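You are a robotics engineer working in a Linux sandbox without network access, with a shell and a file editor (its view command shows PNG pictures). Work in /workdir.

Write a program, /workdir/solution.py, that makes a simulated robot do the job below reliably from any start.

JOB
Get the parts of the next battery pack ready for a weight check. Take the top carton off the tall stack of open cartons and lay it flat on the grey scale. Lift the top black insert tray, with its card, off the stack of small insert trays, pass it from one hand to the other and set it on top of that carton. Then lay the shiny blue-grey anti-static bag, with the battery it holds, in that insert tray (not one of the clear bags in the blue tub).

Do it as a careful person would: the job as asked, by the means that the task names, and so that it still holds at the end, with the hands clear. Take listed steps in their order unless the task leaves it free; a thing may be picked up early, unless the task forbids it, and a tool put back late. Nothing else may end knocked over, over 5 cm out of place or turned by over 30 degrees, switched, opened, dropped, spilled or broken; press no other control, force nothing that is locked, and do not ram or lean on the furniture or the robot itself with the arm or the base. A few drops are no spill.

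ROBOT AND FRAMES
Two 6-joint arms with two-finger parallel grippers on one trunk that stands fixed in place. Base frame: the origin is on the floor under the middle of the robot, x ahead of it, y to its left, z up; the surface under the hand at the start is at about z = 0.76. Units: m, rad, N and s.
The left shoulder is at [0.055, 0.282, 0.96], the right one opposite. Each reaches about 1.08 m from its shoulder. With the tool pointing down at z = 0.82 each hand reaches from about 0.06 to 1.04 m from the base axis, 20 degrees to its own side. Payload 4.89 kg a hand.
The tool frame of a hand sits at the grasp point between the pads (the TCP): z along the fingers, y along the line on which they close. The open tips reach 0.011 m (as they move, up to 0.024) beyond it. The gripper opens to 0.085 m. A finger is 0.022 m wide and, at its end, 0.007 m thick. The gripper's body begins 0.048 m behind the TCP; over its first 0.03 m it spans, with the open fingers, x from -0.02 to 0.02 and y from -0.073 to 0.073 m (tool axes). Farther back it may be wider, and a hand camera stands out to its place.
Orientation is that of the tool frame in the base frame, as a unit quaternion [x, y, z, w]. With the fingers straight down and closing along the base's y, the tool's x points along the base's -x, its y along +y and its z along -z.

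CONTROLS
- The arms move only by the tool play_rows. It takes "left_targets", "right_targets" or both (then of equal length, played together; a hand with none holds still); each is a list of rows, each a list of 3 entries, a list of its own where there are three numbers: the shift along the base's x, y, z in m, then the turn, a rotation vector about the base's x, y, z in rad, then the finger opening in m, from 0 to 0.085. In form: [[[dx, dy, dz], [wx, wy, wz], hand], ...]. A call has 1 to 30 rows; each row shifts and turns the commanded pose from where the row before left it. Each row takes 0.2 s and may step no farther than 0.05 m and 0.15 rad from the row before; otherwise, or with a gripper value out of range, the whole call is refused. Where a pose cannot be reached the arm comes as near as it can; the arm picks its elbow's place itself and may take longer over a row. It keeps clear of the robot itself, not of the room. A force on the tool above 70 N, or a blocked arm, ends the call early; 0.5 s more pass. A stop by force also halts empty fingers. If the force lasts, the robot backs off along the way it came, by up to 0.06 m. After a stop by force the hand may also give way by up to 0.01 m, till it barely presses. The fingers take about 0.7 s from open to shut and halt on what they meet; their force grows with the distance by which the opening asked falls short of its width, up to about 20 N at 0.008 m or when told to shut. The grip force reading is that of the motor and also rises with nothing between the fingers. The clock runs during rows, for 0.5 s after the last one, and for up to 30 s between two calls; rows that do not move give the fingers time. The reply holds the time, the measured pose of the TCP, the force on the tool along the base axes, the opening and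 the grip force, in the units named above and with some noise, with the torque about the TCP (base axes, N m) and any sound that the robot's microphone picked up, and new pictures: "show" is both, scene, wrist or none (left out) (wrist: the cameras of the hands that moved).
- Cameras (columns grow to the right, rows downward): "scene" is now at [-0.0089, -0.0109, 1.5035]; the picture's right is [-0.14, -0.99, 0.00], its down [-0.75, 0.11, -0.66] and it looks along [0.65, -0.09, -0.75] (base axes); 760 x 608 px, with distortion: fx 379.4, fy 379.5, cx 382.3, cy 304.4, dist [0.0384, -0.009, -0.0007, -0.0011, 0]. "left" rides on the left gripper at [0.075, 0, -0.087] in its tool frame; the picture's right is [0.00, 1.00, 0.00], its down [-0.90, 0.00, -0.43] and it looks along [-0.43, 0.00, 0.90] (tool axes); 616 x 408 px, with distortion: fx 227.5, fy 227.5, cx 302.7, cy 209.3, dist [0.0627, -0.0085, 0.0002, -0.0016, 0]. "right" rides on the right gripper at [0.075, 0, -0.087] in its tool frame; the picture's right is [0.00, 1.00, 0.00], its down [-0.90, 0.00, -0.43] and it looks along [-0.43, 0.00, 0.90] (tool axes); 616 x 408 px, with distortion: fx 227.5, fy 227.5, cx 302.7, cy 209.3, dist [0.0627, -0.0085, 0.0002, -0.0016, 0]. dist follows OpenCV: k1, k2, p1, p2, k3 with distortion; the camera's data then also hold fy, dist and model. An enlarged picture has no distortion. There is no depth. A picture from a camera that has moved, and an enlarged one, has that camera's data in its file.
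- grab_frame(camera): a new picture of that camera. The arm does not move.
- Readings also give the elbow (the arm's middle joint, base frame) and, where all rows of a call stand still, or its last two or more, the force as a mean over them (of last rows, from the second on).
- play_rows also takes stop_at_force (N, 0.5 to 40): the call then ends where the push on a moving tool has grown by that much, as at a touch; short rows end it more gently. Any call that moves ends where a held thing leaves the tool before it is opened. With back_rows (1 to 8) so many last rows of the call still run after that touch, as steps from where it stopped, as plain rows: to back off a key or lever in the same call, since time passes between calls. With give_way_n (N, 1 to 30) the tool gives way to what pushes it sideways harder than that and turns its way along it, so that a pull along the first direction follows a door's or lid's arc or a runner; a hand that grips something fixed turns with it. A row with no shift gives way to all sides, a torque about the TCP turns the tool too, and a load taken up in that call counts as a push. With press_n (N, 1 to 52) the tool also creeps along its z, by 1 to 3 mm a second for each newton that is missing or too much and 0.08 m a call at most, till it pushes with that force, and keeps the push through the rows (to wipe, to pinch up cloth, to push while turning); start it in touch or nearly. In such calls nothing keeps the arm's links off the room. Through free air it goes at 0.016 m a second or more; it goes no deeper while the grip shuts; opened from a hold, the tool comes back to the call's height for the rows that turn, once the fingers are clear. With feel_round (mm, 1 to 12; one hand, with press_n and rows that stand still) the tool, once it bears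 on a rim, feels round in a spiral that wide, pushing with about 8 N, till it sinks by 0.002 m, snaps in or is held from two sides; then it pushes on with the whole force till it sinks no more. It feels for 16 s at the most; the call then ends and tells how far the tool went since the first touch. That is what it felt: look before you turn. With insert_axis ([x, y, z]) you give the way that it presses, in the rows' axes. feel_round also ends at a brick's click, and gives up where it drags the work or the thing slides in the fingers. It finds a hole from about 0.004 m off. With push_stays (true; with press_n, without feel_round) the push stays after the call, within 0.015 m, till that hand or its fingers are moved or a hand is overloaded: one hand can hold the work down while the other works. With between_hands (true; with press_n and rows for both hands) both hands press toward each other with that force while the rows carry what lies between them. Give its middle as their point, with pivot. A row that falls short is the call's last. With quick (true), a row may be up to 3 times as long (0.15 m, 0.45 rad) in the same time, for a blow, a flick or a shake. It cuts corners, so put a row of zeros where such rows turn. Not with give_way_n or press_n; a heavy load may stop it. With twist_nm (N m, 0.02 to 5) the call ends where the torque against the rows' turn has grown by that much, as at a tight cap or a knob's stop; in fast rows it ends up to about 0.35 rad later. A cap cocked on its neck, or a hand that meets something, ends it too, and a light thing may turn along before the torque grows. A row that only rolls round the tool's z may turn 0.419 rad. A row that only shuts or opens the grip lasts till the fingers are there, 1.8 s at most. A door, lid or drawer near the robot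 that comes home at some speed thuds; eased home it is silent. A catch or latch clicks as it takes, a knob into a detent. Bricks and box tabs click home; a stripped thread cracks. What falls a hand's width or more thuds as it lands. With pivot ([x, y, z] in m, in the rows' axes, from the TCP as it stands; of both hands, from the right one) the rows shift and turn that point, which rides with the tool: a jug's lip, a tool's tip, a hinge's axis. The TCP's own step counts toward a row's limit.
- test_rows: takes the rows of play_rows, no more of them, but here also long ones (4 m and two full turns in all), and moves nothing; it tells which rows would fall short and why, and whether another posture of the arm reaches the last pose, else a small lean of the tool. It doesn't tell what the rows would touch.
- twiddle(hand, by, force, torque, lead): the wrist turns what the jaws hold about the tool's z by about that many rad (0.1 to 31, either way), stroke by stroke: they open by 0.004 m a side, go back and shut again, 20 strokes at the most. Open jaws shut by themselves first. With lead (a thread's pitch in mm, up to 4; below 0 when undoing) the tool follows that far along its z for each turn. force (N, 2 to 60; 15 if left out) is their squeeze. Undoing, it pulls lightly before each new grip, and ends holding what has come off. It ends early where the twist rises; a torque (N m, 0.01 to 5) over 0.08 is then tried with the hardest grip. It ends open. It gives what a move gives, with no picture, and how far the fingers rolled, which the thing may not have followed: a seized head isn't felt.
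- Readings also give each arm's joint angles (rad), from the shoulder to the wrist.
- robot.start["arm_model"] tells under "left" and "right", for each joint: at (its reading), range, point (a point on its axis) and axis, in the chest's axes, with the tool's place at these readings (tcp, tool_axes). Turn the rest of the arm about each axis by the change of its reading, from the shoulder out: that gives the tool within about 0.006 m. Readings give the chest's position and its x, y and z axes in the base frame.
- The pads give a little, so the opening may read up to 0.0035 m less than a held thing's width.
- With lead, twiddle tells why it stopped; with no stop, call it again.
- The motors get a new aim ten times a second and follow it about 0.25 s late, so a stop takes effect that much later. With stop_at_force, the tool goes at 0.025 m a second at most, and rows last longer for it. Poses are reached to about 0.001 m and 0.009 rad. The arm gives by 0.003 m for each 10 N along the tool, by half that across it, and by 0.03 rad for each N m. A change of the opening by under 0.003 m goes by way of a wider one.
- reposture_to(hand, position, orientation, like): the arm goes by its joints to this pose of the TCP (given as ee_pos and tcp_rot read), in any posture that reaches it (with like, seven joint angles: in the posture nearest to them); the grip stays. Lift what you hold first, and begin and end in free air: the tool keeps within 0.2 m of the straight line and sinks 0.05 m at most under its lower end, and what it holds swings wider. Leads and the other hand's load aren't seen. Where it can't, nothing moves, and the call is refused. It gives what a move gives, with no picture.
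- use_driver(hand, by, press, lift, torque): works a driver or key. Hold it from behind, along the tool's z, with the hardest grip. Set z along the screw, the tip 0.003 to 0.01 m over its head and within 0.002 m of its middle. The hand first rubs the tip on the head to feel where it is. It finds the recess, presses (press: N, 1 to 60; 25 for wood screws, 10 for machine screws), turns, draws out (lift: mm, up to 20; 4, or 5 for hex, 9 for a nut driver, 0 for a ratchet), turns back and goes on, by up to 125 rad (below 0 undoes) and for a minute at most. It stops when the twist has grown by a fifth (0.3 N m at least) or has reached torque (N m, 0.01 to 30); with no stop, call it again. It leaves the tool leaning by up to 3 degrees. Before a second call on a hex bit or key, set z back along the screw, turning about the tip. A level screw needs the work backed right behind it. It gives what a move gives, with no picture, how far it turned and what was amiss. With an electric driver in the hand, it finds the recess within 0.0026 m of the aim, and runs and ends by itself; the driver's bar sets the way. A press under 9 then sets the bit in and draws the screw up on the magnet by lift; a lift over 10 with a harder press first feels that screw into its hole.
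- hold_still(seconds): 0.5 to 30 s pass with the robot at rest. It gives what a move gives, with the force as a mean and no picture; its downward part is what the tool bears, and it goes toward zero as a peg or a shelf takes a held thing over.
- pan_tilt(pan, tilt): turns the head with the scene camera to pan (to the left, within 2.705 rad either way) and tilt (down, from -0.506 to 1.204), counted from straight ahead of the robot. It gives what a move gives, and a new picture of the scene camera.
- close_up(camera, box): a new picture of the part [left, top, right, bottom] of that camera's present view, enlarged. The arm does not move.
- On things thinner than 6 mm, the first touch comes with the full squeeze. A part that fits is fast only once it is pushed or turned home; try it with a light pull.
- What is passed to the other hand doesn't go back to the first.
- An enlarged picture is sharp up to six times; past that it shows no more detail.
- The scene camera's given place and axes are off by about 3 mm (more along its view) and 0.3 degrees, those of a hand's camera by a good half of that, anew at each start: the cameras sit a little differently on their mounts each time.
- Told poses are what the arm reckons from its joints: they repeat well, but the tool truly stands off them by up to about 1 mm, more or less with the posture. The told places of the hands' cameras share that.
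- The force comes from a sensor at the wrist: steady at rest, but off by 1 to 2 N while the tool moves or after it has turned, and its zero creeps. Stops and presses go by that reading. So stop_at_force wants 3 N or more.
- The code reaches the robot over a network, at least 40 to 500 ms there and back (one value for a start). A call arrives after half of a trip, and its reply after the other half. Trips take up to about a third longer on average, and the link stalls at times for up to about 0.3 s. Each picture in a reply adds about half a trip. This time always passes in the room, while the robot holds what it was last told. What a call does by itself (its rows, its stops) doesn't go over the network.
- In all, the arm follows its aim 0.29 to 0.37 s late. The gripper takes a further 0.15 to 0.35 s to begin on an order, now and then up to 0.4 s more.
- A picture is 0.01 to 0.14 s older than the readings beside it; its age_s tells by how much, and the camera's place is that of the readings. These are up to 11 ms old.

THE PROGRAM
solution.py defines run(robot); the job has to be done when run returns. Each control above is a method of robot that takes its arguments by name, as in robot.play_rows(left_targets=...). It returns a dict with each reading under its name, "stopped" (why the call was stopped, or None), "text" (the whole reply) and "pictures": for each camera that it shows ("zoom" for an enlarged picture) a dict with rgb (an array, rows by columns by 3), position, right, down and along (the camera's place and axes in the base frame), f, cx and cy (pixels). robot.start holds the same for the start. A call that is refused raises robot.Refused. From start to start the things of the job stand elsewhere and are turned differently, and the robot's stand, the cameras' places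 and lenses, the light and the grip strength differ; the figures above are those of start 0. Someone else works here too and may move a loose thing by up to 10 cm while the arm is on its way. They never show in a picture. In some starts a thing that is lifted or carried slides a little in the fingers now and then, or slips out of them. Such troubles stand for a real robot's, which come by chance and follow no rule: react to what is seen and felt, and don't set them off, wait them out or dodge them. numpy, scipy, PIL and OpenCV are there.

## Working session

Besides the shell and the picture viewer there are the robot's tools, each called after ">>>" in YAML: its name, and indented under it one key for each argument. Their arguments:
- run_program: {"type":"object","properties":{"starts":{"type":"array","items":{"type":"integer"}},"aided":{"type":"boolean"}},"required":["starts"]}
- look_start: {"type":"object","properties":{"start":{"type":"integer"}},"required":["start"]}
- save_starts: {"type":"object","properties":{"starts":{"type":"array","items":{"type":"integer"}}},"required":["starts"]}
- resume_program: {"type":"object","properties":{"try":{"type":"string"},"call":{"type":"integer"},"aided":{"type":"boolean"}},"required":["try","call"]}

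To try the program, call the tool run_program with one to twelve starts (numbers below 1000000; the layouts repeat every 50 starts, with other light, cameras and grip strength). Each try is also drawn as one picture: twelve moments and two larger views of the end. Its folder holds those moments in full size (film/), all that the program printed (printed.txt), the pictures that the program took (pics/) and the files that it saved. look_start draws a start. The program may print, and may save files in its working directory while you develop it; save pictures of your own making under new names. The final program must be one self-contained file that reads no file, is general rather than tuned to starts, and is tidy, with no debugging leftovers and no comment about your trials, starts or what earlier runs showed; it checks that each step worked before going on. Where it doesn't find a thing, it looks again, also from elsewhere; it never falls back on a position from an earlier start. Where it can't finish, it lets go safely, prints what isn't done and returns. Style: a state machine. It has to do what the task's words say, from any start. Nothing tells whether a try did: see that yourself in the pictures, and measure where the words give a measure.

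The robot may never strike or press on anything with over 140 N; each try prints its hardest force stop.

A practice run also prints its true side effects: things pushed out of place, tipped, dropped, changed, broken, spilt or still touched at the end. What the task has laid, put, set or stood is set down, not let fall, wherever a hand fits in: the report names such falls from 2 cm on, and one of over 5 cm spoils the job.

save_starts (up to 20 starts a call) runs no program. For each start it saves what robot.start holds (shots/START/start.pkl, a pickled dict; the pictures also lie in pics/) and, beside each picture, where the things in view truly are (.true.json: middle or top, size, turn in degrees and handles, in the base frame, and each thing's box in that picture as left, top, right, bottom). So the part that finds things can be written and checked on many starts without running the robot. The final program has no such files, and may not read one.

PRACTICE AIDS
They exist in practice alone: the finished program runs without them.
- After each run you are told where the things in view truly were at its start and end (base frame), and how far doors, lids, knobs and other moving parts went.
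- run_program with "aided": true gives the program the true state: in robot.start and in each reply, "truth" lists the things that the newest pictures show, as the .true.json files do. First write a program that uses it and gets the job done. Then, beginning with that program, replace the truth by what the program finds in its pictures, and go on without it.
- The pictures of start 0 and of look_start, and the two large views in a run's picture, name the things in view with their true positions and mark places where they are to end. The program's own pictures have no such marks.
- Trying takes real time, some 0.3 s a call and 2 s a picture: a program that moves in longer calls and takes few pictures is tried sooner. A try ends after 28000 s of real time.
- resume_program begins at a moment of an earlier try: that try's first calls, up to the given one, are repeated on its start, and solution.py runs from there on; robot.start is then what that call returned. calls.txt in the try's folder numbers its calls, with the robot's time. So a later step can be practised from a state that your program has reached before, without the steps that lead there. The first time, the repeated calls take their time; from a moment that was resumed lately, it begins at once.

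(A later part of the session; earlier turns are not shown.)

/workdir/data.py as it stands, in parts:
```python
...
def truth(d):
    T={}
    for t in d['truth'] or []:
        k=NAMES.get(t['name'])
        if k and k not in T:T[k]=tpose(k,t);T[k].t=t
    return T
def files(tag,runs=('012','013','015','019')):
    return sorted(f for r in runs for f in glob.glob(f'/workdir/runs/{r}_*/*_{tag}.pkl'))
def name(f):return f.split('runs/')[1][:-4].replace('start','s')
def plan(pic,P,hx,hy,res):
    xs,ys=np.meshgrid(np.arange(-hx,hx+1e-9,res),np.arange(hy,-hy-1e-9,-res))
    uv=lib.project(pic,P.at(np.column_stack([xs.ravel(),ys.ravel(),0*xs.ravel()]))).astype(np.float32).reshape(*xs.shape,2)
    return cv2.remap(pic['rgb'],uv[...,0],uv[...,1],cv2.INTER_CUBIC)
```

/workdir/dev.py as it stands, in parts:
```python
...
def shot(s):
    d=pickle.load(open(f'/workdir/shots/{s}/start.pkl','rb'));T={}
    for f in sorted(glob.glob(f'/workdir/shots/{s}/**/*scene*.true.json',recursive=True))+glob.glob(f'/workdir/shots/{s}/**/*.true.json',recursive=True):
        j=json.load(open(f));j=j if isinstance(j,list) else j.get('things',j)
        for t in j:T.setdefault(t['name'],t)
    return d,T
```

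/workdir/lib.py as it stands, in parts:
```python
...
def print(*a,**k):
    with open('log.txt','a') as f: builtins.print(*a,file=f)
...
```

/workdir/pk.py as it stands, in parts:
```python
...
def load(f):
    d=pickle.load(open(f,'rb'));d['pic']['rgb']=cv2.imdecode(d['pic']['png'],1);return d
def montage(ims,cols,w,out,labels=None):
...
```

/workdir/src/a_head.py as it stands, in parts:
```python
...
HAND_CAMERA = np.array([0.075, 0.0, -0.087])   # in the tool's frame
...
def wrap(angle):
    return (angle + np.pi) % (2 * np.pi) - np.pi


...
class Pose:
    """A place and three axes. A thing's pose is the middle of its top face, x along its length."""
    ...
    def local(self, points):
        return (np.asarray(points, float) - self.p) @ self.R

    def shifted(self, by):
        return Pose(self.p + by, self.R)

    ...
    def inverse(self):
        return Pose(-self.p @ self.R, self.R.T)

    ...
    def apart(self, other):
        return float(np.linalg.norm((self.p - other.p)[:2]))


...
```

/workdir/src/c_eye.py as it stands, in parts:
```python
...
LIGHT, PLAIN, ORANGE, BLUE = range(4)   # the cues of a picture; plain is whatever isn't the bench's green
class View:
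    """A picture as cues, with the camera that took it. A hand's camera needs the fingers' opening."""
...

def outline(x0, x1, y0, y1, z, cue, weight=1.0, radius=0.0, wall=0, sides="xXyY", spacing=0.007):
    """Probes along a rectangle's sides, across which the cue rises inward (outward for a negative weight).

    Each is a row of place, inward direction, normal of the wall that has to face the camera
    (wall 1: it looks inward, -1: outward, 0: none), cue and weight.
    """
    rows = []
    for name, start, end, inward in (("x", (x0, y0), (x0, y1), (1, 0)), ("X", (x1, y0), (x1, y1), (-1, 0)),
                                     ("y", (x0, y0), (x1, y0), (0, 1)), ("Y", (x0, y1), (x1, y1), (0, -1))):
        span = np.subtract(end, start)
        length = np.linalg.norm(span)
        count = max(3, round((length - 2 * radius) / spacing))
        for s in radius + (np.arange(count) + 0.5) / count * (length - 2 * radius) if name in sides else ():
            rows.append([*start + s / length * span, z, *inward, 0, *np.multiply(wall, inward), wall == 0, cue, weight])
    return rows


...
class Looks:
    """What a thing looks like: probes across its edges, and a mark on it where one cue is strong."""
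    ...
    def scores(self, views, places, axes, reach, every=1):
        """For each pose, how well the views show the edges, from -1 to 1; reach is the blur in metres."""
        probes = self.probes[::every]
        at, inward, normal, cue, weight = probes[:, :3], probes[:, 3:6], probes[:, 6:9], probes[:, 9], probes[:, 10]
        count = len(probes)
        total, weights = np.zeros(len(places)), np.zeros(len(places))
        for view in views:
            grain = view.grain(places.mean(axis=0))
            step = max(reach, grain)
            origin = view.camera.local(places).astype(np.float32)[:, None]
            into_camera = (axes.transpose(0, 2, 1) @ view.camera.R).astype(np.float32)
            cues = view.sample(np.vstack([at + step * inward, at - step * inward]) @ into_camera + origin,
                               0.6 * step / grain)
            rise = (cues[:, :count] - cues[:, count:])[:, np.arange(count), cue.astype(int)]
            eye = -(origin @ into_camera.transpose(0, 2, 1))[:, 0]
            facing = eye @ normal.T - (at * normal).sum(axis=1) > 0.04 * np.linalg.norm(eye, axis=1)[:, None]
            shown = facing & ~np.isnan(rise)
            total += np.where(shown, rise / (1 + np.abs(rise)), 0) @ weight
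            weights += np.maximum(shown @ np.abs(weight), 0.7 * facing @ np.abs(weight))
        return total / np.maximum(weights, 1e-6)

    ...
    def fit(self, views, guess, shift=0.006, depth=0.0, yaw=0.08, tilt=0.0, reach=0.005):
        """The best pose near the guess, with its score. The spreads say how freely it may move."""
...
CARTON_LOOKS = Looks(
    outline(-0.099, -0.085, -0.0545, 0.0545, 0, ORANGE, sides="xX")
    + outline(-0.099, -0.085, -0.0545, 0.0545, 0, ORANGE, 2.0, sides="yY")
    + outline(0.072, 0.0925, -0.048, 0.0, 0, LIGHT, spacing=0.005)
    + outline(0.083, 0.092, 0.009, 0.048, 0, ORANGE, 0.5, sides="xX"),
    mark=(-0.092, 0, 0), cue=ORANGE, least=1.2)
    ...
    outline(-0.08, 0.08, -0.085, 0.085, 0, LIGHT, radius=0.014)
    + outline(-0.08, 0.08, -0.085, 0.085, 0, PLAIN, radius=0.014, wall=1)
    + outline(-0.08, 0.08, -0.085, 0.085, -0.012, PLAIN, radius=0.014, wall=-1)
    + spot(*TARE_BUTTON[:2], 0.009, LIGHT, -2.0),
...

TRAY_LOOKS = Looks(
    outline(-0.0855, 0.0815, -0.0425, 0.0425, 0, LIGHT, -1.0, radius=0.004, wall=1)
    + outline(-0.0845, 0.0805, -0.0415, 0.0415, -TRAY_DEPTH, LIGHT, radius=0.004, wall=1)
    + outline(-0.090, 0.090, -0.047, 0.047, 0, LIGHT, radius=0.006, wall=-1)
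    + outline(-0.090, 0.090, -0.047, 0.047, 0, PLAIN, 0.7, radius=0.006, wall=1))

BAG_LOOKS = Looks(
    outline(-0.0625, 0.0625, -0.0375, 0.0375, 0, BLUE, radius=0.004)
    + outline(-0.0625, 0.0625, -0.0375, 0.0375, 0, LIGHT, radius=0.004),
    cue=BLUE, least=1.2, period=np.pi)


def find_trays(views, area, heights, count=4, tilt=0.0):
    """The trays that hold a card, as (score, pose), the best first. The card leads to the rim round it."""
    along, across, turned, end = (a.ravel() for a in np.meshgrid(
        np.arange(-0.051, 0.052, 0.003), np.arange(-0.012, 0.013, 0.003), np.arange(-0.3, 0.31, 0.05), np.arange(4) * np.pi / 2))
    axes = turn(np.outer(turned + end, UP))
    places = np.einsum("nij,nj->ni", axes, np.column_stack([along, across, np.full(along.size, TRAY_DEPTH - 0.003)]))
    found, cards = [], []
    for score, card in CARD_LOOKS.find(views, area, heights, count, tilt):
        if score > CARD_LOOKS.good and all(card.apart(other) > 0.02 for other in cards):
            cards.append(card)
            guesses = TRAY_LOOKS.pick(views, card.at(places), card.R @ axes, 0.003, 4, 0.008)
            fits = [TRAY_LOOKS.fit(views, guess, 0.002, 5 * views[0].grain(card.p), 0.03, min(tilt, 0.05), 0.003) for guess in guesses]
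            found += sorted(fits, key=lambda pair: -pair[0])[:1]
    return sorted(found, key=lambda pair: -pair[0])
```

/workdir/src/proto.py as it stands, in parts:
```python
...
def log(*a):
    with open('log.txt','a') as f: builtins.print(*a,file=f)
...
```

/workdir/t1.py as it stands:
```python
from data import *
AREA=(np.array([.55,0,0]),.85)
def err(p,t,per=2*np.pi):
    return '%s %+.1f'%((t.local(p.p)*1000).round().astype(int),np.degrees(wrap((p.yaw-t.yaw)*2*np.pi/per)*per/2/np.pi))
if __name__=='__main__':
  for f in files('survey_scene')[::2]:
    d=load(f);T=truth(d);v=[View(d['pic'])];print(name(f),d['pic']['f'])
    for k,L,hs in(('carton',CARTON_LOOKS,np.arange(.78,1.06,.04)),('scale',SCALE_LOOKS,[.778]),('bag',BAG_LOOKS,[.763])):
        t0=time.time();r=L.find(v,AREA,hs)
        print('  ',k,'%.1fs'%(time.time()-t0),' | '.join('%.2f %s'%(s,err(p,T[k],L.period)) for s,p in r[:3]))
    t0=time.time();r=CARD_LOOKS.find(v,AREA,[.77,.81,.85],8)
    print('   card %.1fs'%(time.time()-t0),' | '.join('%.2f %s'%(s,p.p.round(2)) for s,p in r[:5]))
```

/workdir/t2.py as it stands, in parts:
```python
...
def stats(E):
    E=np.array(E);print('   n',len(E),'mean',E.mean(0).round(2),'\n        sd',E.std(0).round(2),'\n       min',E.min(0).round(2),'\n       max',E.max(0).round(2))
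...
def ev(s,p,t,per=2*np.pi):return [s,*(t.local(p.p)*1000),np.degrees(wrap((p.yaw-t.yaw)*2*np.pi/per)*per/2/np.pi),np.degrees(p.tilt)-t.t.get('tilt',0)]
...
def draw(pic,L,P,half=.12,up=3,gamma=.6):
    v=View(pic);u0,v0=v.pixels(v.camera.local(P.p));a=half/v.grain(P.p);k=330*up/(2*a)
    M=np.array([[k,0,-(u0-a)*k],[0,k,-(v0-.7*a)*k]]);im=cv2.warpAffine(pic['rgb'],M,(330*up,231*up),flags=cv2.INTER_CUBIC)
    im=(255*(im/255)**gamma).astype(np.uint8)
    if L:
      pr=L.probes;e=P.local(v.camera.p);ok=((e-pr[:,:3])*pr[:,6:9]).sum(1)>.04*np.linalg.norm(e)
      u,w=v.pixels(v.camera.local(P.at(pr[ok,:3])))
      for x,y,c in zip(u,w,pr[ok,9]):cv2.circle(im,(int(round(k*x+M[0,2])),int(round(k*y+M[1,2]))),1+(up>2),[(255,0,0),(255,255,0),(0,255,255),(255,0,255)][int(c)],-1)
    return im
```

View /workdir/v/m.png

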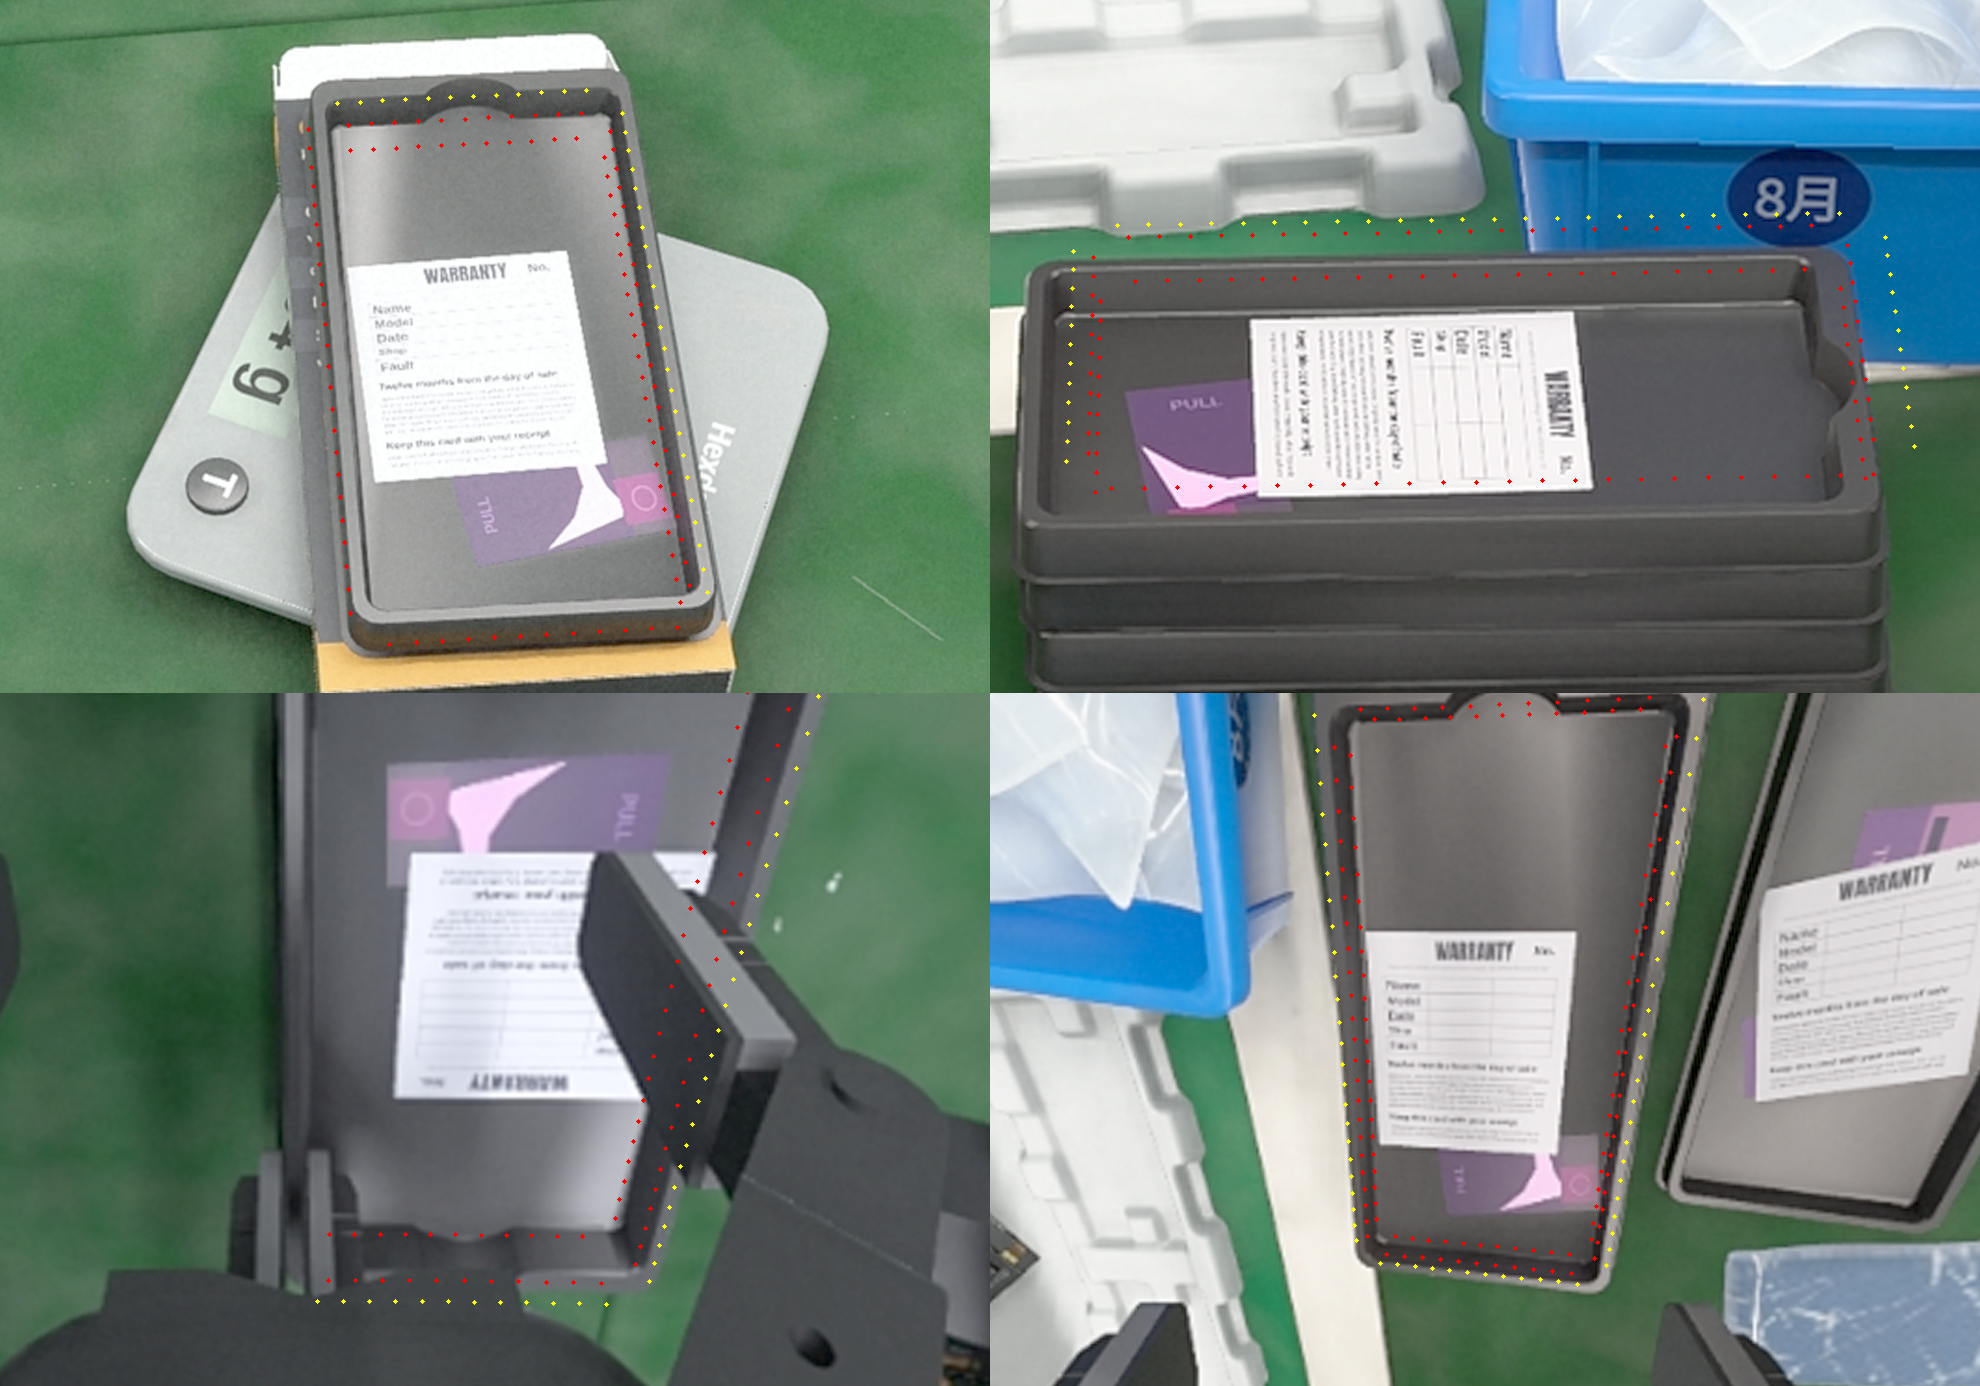

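```bash
cd /workdir; python3 - <<'E'
s=open('src/c_eye.py').read()
s=s.replace('''radius=0.0, wall=0, sides''','''radius=0.0, shows=(0, 1), sides''')
s=s.replace('''    Each is a row of place, inward direction, normal of the wall that has to face the camera
    (wall 1: it looks inward, -1: outward, 0: none), cue and weight.''','''    Each is a row of place, inward direction, the direction toward which the edge shows, cue and weight.
    That direction is given by its inward and upward parts.''')
s=s.replace("*np.multiply(wall, inward), wall == 0,","*np.multiply(shows[0], inward), shows[1],")
s=s.replace("radius=0.014, wall=1)","radius=0.014, shows=(1, 0))").replace("radius=0.014, wall=-1)","radius=0.014, shows=(-1, 0))")
s=s.replace("facing = eye @ normal.T - (at * normal).sum(axis=1) > 0.04 * np.linalg.norm(eye, axis=1)[:, None]","facing = eye @ normal.T > (at * normal).sum(axis=1)")
old=s[s.index("TRAY_LOOKS = Looks("):s.index("BAG_LOOKS =")]
new='''TRAY_LOOKS = Looks(
    outline(-0.0865, 0.0825, -0.0435, 0.0435, 0, LIGHT, -1.0, 0.004, (1, 0))
    + outline(-0.085, 0.081, -0.0415, 0.0415, -0.0125, LIGHT, 1.0, 0.004, (1, 0))
    + outline(-0.0915, 0.0915, -0.048, 0.048, 0, LIGHT, 1.0, 0.006, (-1, -0.05))
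    + outline(-0.0915, 0.0915, -0.048, 0.048, 0, PLAIN, 0.7, 0.006, (1, -0.14))
    + outline(-0.0935, 0.0935, -0.05, 0.05, -0.013, PLAIN, 0.7, 0.006, (-1, 0.14)))

'''
s=s.replace(old,new);open('src/c_eye.py','w').write(s)
s=open('t2.py').read().replace(">.04*np.linalg.norm(e)",">0");open('t2.py','w').write(s)
E
cat > cal.py <<'E'
from t2 import *
def profile(L,cases):
    pr=L.probes;keys=[tuple(np.round([*r[3:5],r[:2]@r[3:5],r[2],*r[8:11]],4)) for r in pr.astype(float)]
    offs=np.arange(-.004,.0041,.0002)
    for key in dict.fromkeys(keys):
        sub=Looks(pr[[k==key for k in keys]]);best=[];top=[]
        for v,p in cases:
            s=sub.scores(v,p.p+np.outer(offs,p.R@[*key[:2],0]),np.tile(p.R,(len(offs),1,1)),.0012)
            if s.max()>.3 and 0<s.argmax()<len(s)-1:best.append(offs[s.argmax()]);top.append(s.max())
        if len(best)>2:print(np.array(key),'n',len(best),'inward by %.2f sd %.2f'%(1000*np.median(best),1000*np.std(best)),'top %.2f'%np.mean(top))
if __name__=='__main__':
    cases=[]
    for tag in('traylook_right','traypass_left','traylaid_right'):
        E=[]
        for f in files(tag):
            d=load(f);T=truth(d)
            if 'tray' not in T or T['tray'].t['tilt']>0:continue
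            t=T['tray'];v=[View(d['pic'],.085)];s,p=TRAY_LOOKS.fit(v,t,.002,.003,.01,0,.002);cases.append((v,p));E.append(ev(s,p,t))
        print(tag);stats(E)
    profile(TRAY_LOOKS,cases)
E
python3 cal.py
```

```text
traylook_right
   n 22 mean [ 0.62  0.12  0.02  1.6  -0.01  0.  ] 
        sd [0.03 2.   1.26 2.47 0.13 0.  ] 
       min [ 0.55 -3.59 -2.36 -2.43 -0.18  0.  ] 
       max [0.69 3.33 2.38 6.76 0.36 0.  ]
traypass_left
   n 14 mean [ 0.56 -1.33  0.21 -0.06 -0.16  0.  ] 
        sd [0.02 1.12 1.3  1.98 0.27 0.  ] 
       min [ 0.53 -2.92 -1.86 -3.55 -0.68  0.  ] 
       max [0.59 0.74 2.38 4.08 0.3  0.  ]
traylaid_right
   n 21 mean [ 0.58 -0.97  0.06  2.99 -0.14  0.  ] 
        sd [0.02 1.87 1.24 1.65 0.27 0.  ] 
       min [ 0.52 -4.17 -2.08 -0.5  -0.49  0.  ] 
       max [0.62 2.8  2.8  5.72 0.39 0.  ]
[ 1.      0.     -0.0865  0.      0.      0.     -1.    ] n 43 inward by 0.20 sd 0.43 top 0.80
[-1.      0.     -0.0825  0.      0.      0.     -1.    ] n 52 inward by 0.20 sd 0.46 top 0.47
[ 0.      1.     -0.0435  0.      0.      0.     -1.    ] n 47 inward by 0.40 sd 0.28 top 0.75
[ 0.     -1.     -0.0435  0.      0.      0.     -1.    ] n 57 inward by 0.20 sd 0.42 top 0.71
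[ 1.      0.     -0.085  -0.0125  0.      0.      1.    ] n 43 inward by -0.20 sd 0.62 top 0.71
[-1.      0.     -0.081  -0.0125  0.      0.      1.    ] n 57 inward by -0.40 sd 1.01 top 0.60
[ 0.      1.     -0.0415 -0.0125  0.      0.      1.    ] n 57 inward by -0.20 sd 0.17 top 0.67
[ 0.     -1.     -0.0415 -0.0125  0.      0.      1.    ] n 57 inward by -0.40 sd 0.23 top 0.79
[ 1.      0.     -0.0915  0.     -0.05    0.      1.    ] n 14 inward by 0.60 sd 0.22 top 0.82
[ 1.      0.     -0.0915  0.     -0.14    1.      0.7   ] n 28 inward by 0.80 sd 1.74 top 0.63
[-1.      0.     -0.0915  0.     -0.14    1.      0.7   ] n 36 inward by 0.60 sd 0.80 top 0.60
[ 0.     1.    -0.048  0.    -0.14   1.     0.7  ] n 38 inward by 0.20 sd 0.69 top 0.57
[ 0.    -1.    -0.048  0.    -0.14   1.     0.7  ] n 27 inward by 0.20 sd 0.76 top 0.53
[ 1.      0.     -0.0935 -0.013   0.14    1.      0.7   ] n 14 inward by -0.40 sd 0.22 top 0.61
```

```bash
cd /workdir; python3 - <<'E'
from t2 import *
CAM=Pose(HAND_CAMERA,np.column_stack([[0,1,0],[-.9035,0,-.4286],[-.4286,0,.9035]]))
d,_=shot(0);p=d['pictures']['left'];b=Pose(d['left_ee_pos'],Rotation.from_quat(d['left_tcp_rot']).as_matrix()).inverse()*View(p).camera;print(b.p,b.R)
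d,_=shot(7);p=d['pictures']['right'];b=Pose(d['right_ee_pos'],Rotation.from_quat(d['right_tcp_rot']).as_matrix()).inverse()*View(p).camera;print(b.p,b.R,p['f'],p['cx'])
ims=[];L=[]
for tag in('traylook_right','cartonlook_left','traypass_left','baglook_right'):
    for f in files(tag)[2::7][:3]:
        d=load(f);v=View(d['pic']);T=v.camera*CAM.inverse()
        P=T*Pose([.011,0,-.01],np.column_stack([[0,1,0],[0,0,1],[1,0,0]]))
        im=255*(plan(d['pic'],P,.075,.035,.00025)/255)**.6
        for x in range(20,600,40):im[:5,x]=(255,0,0)
        for y in range(20,280,40):im[y,:5]=(255,0,0)
        ims.append(im);L.append(name(f))
montage(ims,3,601,'v/m.png',L)
E
```

```text
[ 0.07580045 -0.0001484  -0.0869    ] [[-0.         -0.90260259 -0.43049914]
 [ 1.000002    0.0003948  -0.000861  ]
 [ 0.0009     -0.4305      0.9026    ]]
[ 0.0747  0.0008 -0.0878] [[ 0.0015 -0.9027 -0.4302]
 [ 1.      0.0013  0.0006]
 [-0.0001 -0.4302  0.9027]] 227.5 302.7
```

View /workdir/v/m.png

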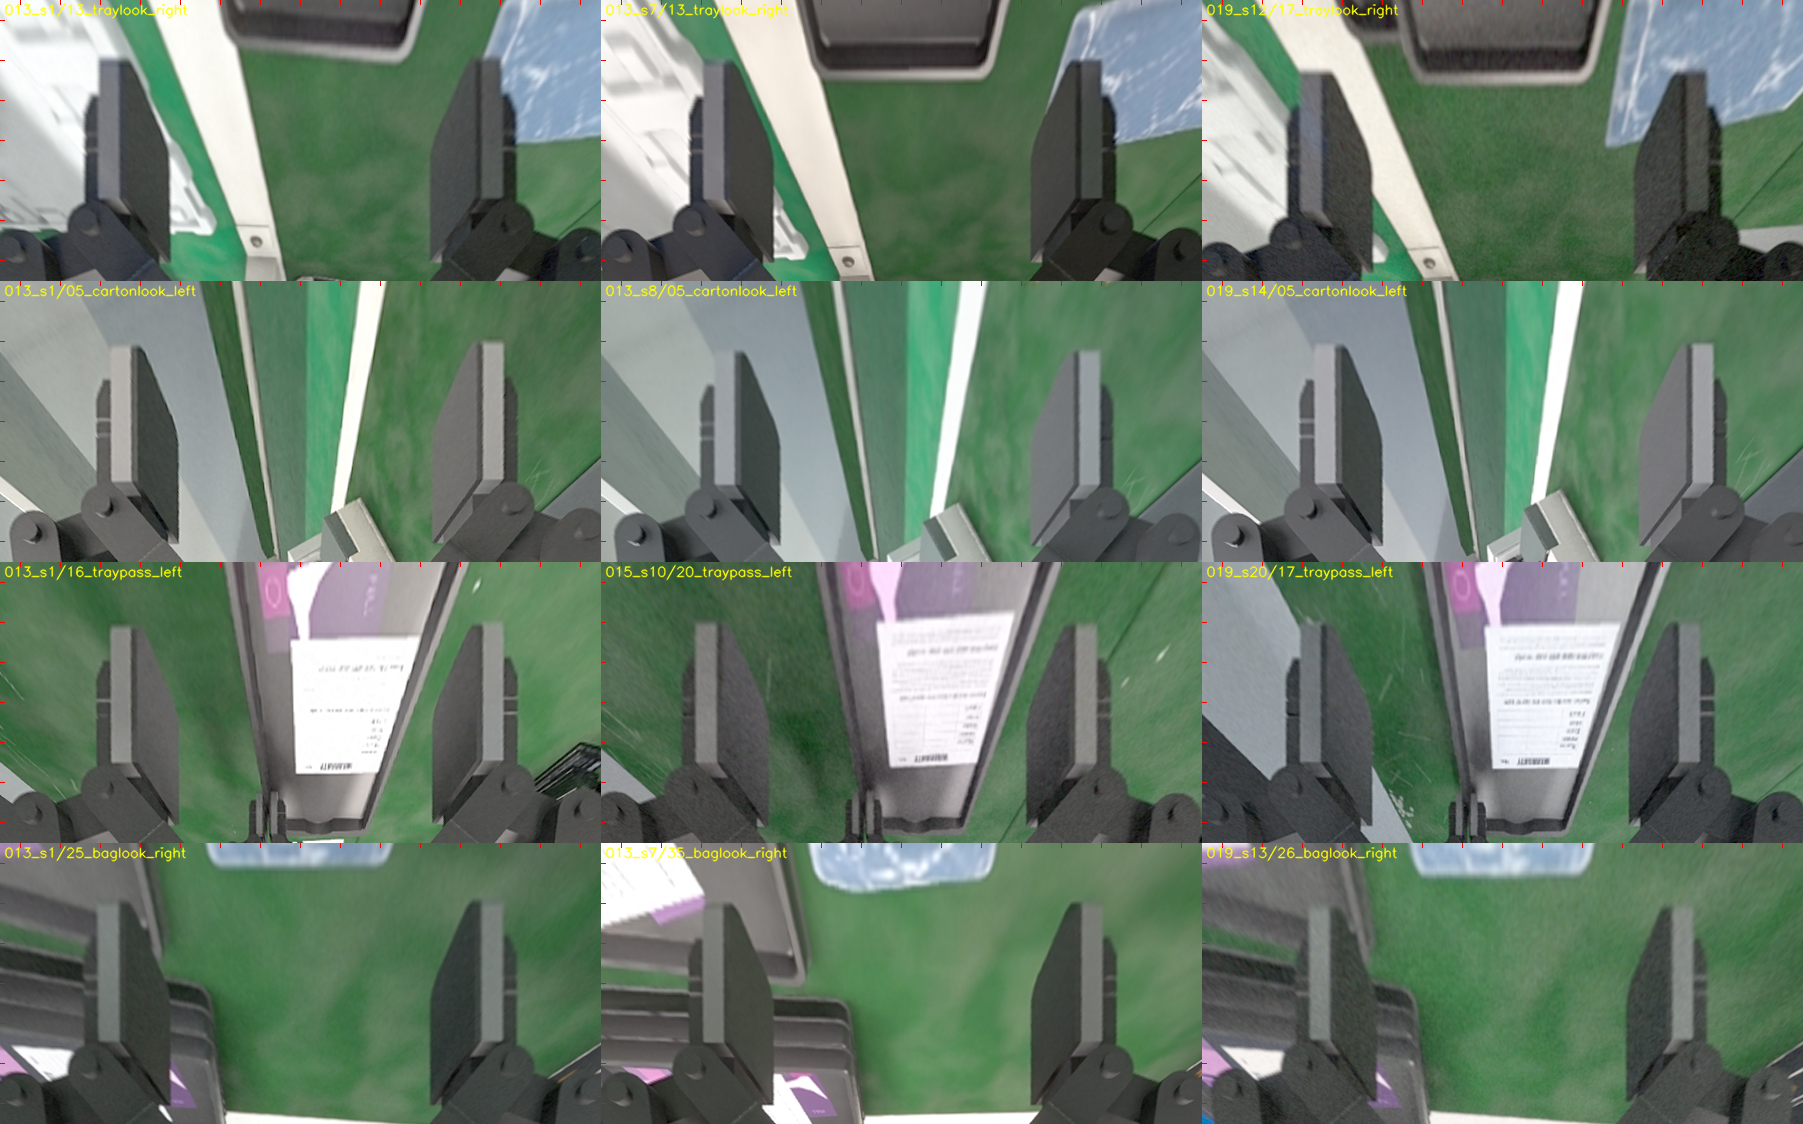

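```bash
cd /workdir; python3 - <<'E'
s=open('src/c_eye.py').read()
s=s.replace('''def find_trays(''','''FINGER_SIDES = Pose([0.011, 0, 0], [[0, 0, 1], [1, 0, 0], [0, 1, 0]])   # the fingers' faces toward their camera
FINGER_LOOKS = Looks([
    probe for x0, x1, pad in ((-0.0493, -0.0443, "X"), (0.0443, 0.0493, "x")) for probe in
    outline(x0, x1, -0.0265, 0.0, 0, LIGHT, sides="xXy", spacing=0.003)
    + outline(x0, x1, -0.0265, 0.0105, 0, PLAIN, sides="Y")
    + outline(x0 - 0.0018, x1 + 0.0018, -0.025, 0.009, -0.022, PLAIN, sides=pad)])


def find_trays(''').replace("period=np.pi)\n\n\nFINGER_SIDES","period=np.pi)\n\nFINGER_SIDES")
open('src/c_eye.py','w').write(s)
E
cat > t3.py <<'E'
from cal import *
import re,os
CAM=Pose(HAND_CAMERA,np.column_stack([[0,1,0],[-.9027,0,-.4303],[-.4303,0,.9027]]))
def toolpose(f,v):
    T=v.camera*CAM.inverse();P=np.array([eval(m) for m in re.findall(r' [lr] (\[.*?\]) F',open(os.path.dirname(f)+'/log.txt').read())])
    p=P[np.linalg.norm(P-T.p,axis=1).argmin()];return Pose(p,T.R) if np.linalg.norm(p-T.p)<.004 else T
def calib(f,d):
    v=View(d['pic']);T=toolpose(f,v);F=T*FINGER_SIDES
    s,p=FINGER_LOOKS.fit([v],F,.002,.003,0,0,.002);return s,p,F,v,T
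if __name__=='__main__':
  cases=[]
  for tag,k,L in(('traylook_right','tray',TRAY_LOOKS),('traypass_left','tray',TRAY_LOOKS),('traylaid_right','tray',TRAY_LOOKS),('cartonlook_left','carton',CARTON_LOOKS),('baglook_right','bag',BAG_LOOKS)):
    E=[]
    for f in files(tag):
        d=load(f);T=truth(d)
        if k not in T or T[k].t.get('tilt',0)>0 or k=='bag' and T[k].t['top_z']>.771:continue
        s,p,F,v,_=calib(f,d);cases.append(([v],p))
        t=T[k];v=View(d['pic'],.085);v.camera=v.camera.shifted(F.p-p.p)
        E.append([s,*F.local(p.p)*1000]+ev(*L.fit([v],t,.002,.003*(k!='bag'),.01,0,.002),t)[:5])
    print(tag);stats(E)
  profile(FINGER_LOOKS,cases)
E
python3 t3.py
```

```text
traylook_right
   n 22 mean [ 0.58 -0.14 -0.32 -0.21  0.62  0.3  -0.06  1.3  -0.01] 
        sd [0.03 1.03 2.25 1.91 0.03 0.63 0.49 0.75 0.13] 
       min [ 0.54 -2.45 -4.53 -3.66  0.55 -0.74 -1.05 -0.04 -0.18] 
       max [0.65 1.47 3.38 4.01 0.69 1.39 0.74 3.09 0.35]
traypass_left
   n 14 mean [ 0.7   0.5  -0.09 -0.18  0.56 -1.51 -0.29 -0.15 -0.16] 
        sd [0.02 1.35 1.46 1.13 0.02 0.5  0.52 0.99 0.27] 
       min [ 0.67 -1.85 -3.11 -1.97  0.53 -2.39 -1.03 -2.35 -0.68] 
       max [ 0.73  2.69  2.17  1.67  0.59 -0.56  0.93  1.05  0.3 ]
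traylaid_right
   n 21 mean [ 0.67 -0.02 -0.93 -0.12  0.58 -0.91 -0.09  2.07 -0.14] 
        sd [0.04 0.99 1.62 1.6  0.02 0.74 0.73 0.68 0.27] 
       min [ 0.56 -1.2  -3.56 -3.68  0.52 -2.12 -2.46  0.93 -0.49] 
       max [0.73 2.15 2.6  2.95 0.62 0.89 1.02 3.17 0.39]
cartonlook_left
   n 20 mean [ 0.64  1.36  0.01 -0.09  0.58  0.27  0.51  0.96 -0.24] 
        sd [0.01 1.41 1.37 1.45 0.05 0.57 0.57 1.11 0.21] 
       min [ 0.62 -1.73 -3.16 -2.77  0.44 -0.75 -0.53 -0.9  -0.64] 
       max [0.66 4.14 2.71 2.62 0.64 1.25 1.69 3.38 0.12]
baglook_right
   n 17 mean [ 0.6   0.21 -0.11 -0.13  0.64 -0.94 -0.31  0.   -0.07] 
        sd [0.02 1.15 2.02 1.6  0.03 0.62 0.58 0.   0.08] 
       min [ 0.57 -1.17 -3.06 -4.38  0.58 -1.98 -1.49  0.   -0.21] 
       max [0.64 2.56 3.38 2.91 0.69 0.34 0.7  0.   0.08]
[ 1.      0.     -0.0493  0.      1.      0.      1.    ] n 94 inward by -0.20 sd 0.15 top 0.75
[-1.      0.      0.0443  0.      1.      0.      1.    ] n 94 inward by 0.00 sd 0.16 top 0.77
[ 0.      1.     -0.0265  0.      1.      0.      1.    ] n 94 inward by 0.60 sd 0.27 top 0.71
[ 0.     -1.     -0.0105  0.      1.      1.      1.    ] n 46 inward by 1.40 sd 0.44 top 0.50
[-1.      0.      0.0425 -0.022   1.      1.      1.    ] n 43 inward by 0.60 sd 0.74 top 0.56
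[1.     0.     0.0443 0.     1.     0.     1.    ] n 94 inward by 0.00 sd 0.27 top 0.74
[-1.      0.     -0.0493  0.      1.      0.      1.    ] n 94 inward by 0.00 sd 0.17 top 0.75
[ 1.      0.      0.0425 -0.022   1.      1.      1.    ] n 91 inward by 0.60 sd 0.26 top 0.64
```

```bash
cd /workdir; python3 - <<'E'
s=open('src/c_eye.py').read()
s=s.replace("outline(-0.0865, 0.0825, -0.0435, 0.0435,","outline(-0.0868, 0.0828, -0.0435, 0.0435,").replace("outline(-0.085, 0.081, -0.0415, 0.0415,","outline(-0.0857, 0.0819, -0.042, 0.042,")
s=s.replace("-0.0265, 0.0, 0, LIGHT","-0.0262, 0.0, 0, LIGHT").replace("-0.0265, 0.0105, 0, PLAIN","-0.0262, 0.0093, 0, PLAIN").replace("x0 - 0.0018, x1 + 0.0018","x0 - 0.0012, x1 + 0.0012")
open('src/c_eye.py','w').write(s)
E
cat > t4.py <<'E'
from t3 import *
ims=[]
for tag,tilt in(('traylook_right',.15),('traypass_left',.15),('traylaid_right',.15),('trayoncarton_zoom',0),('tray_zoom',0)):
    E=[];t0=time.time()
    for f in files(tag):
        d=load(f);T=truth(d)
        if 'tray' not in T or '019_start12/20' in f:continue
        t=T['tray'];v=View(d['pic'],None if 'zoom' in tag else .085)
        if 'zoom' not in tag:
            s,p,F,_,_=calib(f,d);v.camera=v.camera.shifted(F.p-p.p)
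        r=find_trays([v],(t.p+[.02,-.02,0],.12),[.77,.80,.83],tilt=tilt)
        r=[x for x in r if x[1].apart(t)<.06]
        if not r:print('miss',name(f));continue
        e=ev(*r[0],t,np.pi)
        if np.abs(e[1:4]).max()>(35 if 'zoom' in tag else 4) or abs(e[5])>2 or t.t['tilt']>5:print(name(f),np.round(e,2),t.t['tilt']);ims.append(draw(d['pic'],TRAY_LOOKS,r[0][1],.19,2))
        E.append(e+[abs(wrap(r[0][1].yaw-t.yaw))>1])
    print(tag,tilt,'%.1fs'%((time.time()-t0)/len(E)));stats(E)
if ims:montage(ims[:9],3,600,'v/m.png')
E
python3 t4.py
```

```text
traylook_right 0.15 0.9s
   n 22 mean [ 0.62 -0.19 -0.03  0.26  0.02  0.4   0.  ] 
        sd [0.03 0.56 0.44 0.69 0.14 0.18 0.  ] 
       min [ 0.55 -1.18 -0.96 -0.63 -0.19  0.05  0.  ] 
       max [0.7  0.93 0.65 2.16 0.37 0.78 0.  ]
012_s0/16_traypass_left [ 0.6  -1.67  2.46  0.83 -0.11  5.23] 3
013_s2/16_traypass_left [ 0.6  -0.51  2.77  0.94 -0.59  7.8 ] 0
013_s4/16_traypass_left [ 0.62 -0.58  2.55  0.17 -0.54  6.01] 2
013_s5/16_traypass_left [ 0.6  -1.44  2.24  2.58 -0.91  7.53] 0
013_s6/16_traypass_left [ 0.61 -2.55  2.89 -0.11 -0.46  5.53] 2
013_s7/16_traypass_left [ 0.61 -1.44  3.39  1.24 -0.6   8.11] 0
015_s10/20_traypass_left [ 0.58 -1.16  2.    0.86 -0.64  8.27] 0
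015_s11/17_traypass_left [ 0.56 -0.97  2.13  0.47 -0.44  7.72] 0
015_s22/17_traypass_left [ 0.6   0.05  1.88  0.71 -0.85  7.82] 0
015_s8/17_traypass_left [ 0.58 -1.11  1.81  1.06 -0.92  7.34] 0
019_s13/17_traypass_left [ 0.57 -1.19  1.12 -0.41 -1.21  6.7 ] 0
019_s20/17_traypass_left [ 0.61 -2.26  1.75  1.77 -0.98  7.65] 0
019_s29/17_traypass_left [ 0.62 -1.48  1.72  1.77 -1.09  7.94] 0
019_s9/17_traypass_left [ 0.5  43.06  2.13 -4.57 -0.39  4.21] 5
traypass_left 0.15 0.6s
   n 18 mean [ 0.59  1.17  1.71  0.28 -0.55  5.57  0.11] 
        sd [ 0.03 10.18  1.06  1.53  0.39  2.86  0.31] 
       min [ 0.5  -2.55 -0.46 -4.57 -1.21  0.3   0.  ] 
       max [ 0.62 43.06  3.39  2.58  0.16  8.27  1.  ]
012_s0/24_traylaid_right [ 0.6  -4.96 -0.33  1.23 -0.21  1.14] 0
012_s16/24_traylaid_right [ 0.61 -4.27 -0.06  1.89 -0.51  1.47] 0
013_s2/24_traylaid_right [ 0.62 -4.1  -0.25  1.03 -0.44  1.  ] 0
013_s3/27_traylaid_right [ 0.62 -4.42 -0.17  1.05 -0.24  0.48] 0
013_s5/24_traylaid_right [ 0.61 -5.44  0.47  0.94  0.28  0.67] 0
013_s6/24_traylaid_right [ 0.6  -4.83 -0.75  0.25 -0.27  0.55] 0
013_s7/24_traylaid_right [ 0.61 -5.21 -0.26  0.34  0.25  0.53] 0
013_s7/29_traylaid_right [ 0.62 -5.42  0.12  0.42  0.23  0.62] 0
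013_s7/34_traylaid_right [ 0.61 -5.02 -0.31  0.39  0.24  0.55] 0
015_s22/25_traylaid_right [ 0.6  -4.63  0.25  0.94 -0.44  0.67] 0
015_s22/30_traylaid_right [ 0.6  -4.59  0.71  0.99 -0.45  0.3 ] 0
015_s22/35_traylaid_right [ 0.6  -4.82 -0.42  0.73 -0.4   0.75] 0
019_s14/25_traylaid_right [ 0.6  -5.21 -2.47  2.82 -0.01  0.34] 0
019_s20/25_traylaid_right [ 0.6  -4.11  0.34  1.29 -0.35  1.03] 0
traylaid_right 0.15 0.6s
   n 21 mean [ 0.6  -3.89 -0.08  1.12 -0.16  0.73  0.81] 
        sd [0.03 1.55 0.75 0.76 0.26 0.38 0.39] 
       min [ 0.52 -5.44 -2.47 -0.18 -0.51  0.08  0.  ] 
       max [ 0.64 -0.04  1.    2.85  0.28  1.72  1.  ]
trayoncarton_zoom 0 0.9s
   n 17 mean [ 0.49  1.32 -0.75  2.12  0.06  0.    0.29] 
        sd [0.05 5.81 3.   7.47 0.41 0.   0.46] 
       min [  0.36  -5.5   -5.16 -18.49  -0.54   0.     0.  ] 
       max [ 0.57 13.45  4.69  8.76  1.05  0.    1.  ]
tray_zoom 0 1.1s
   n 21 mean [ 0.31 -1.07 -3.26  3.9   0.29  0.    0.  ] 
        sd [0.01 3.46 3.59 3.95 0.51 0.   0.  ] 
       min [ 0.27 -9.14 -8.93 -5.89 -0.75  0.    0.  ] 
       max [0.33 7.57 3.57 8.99 1.14 0.   0.  ]
```

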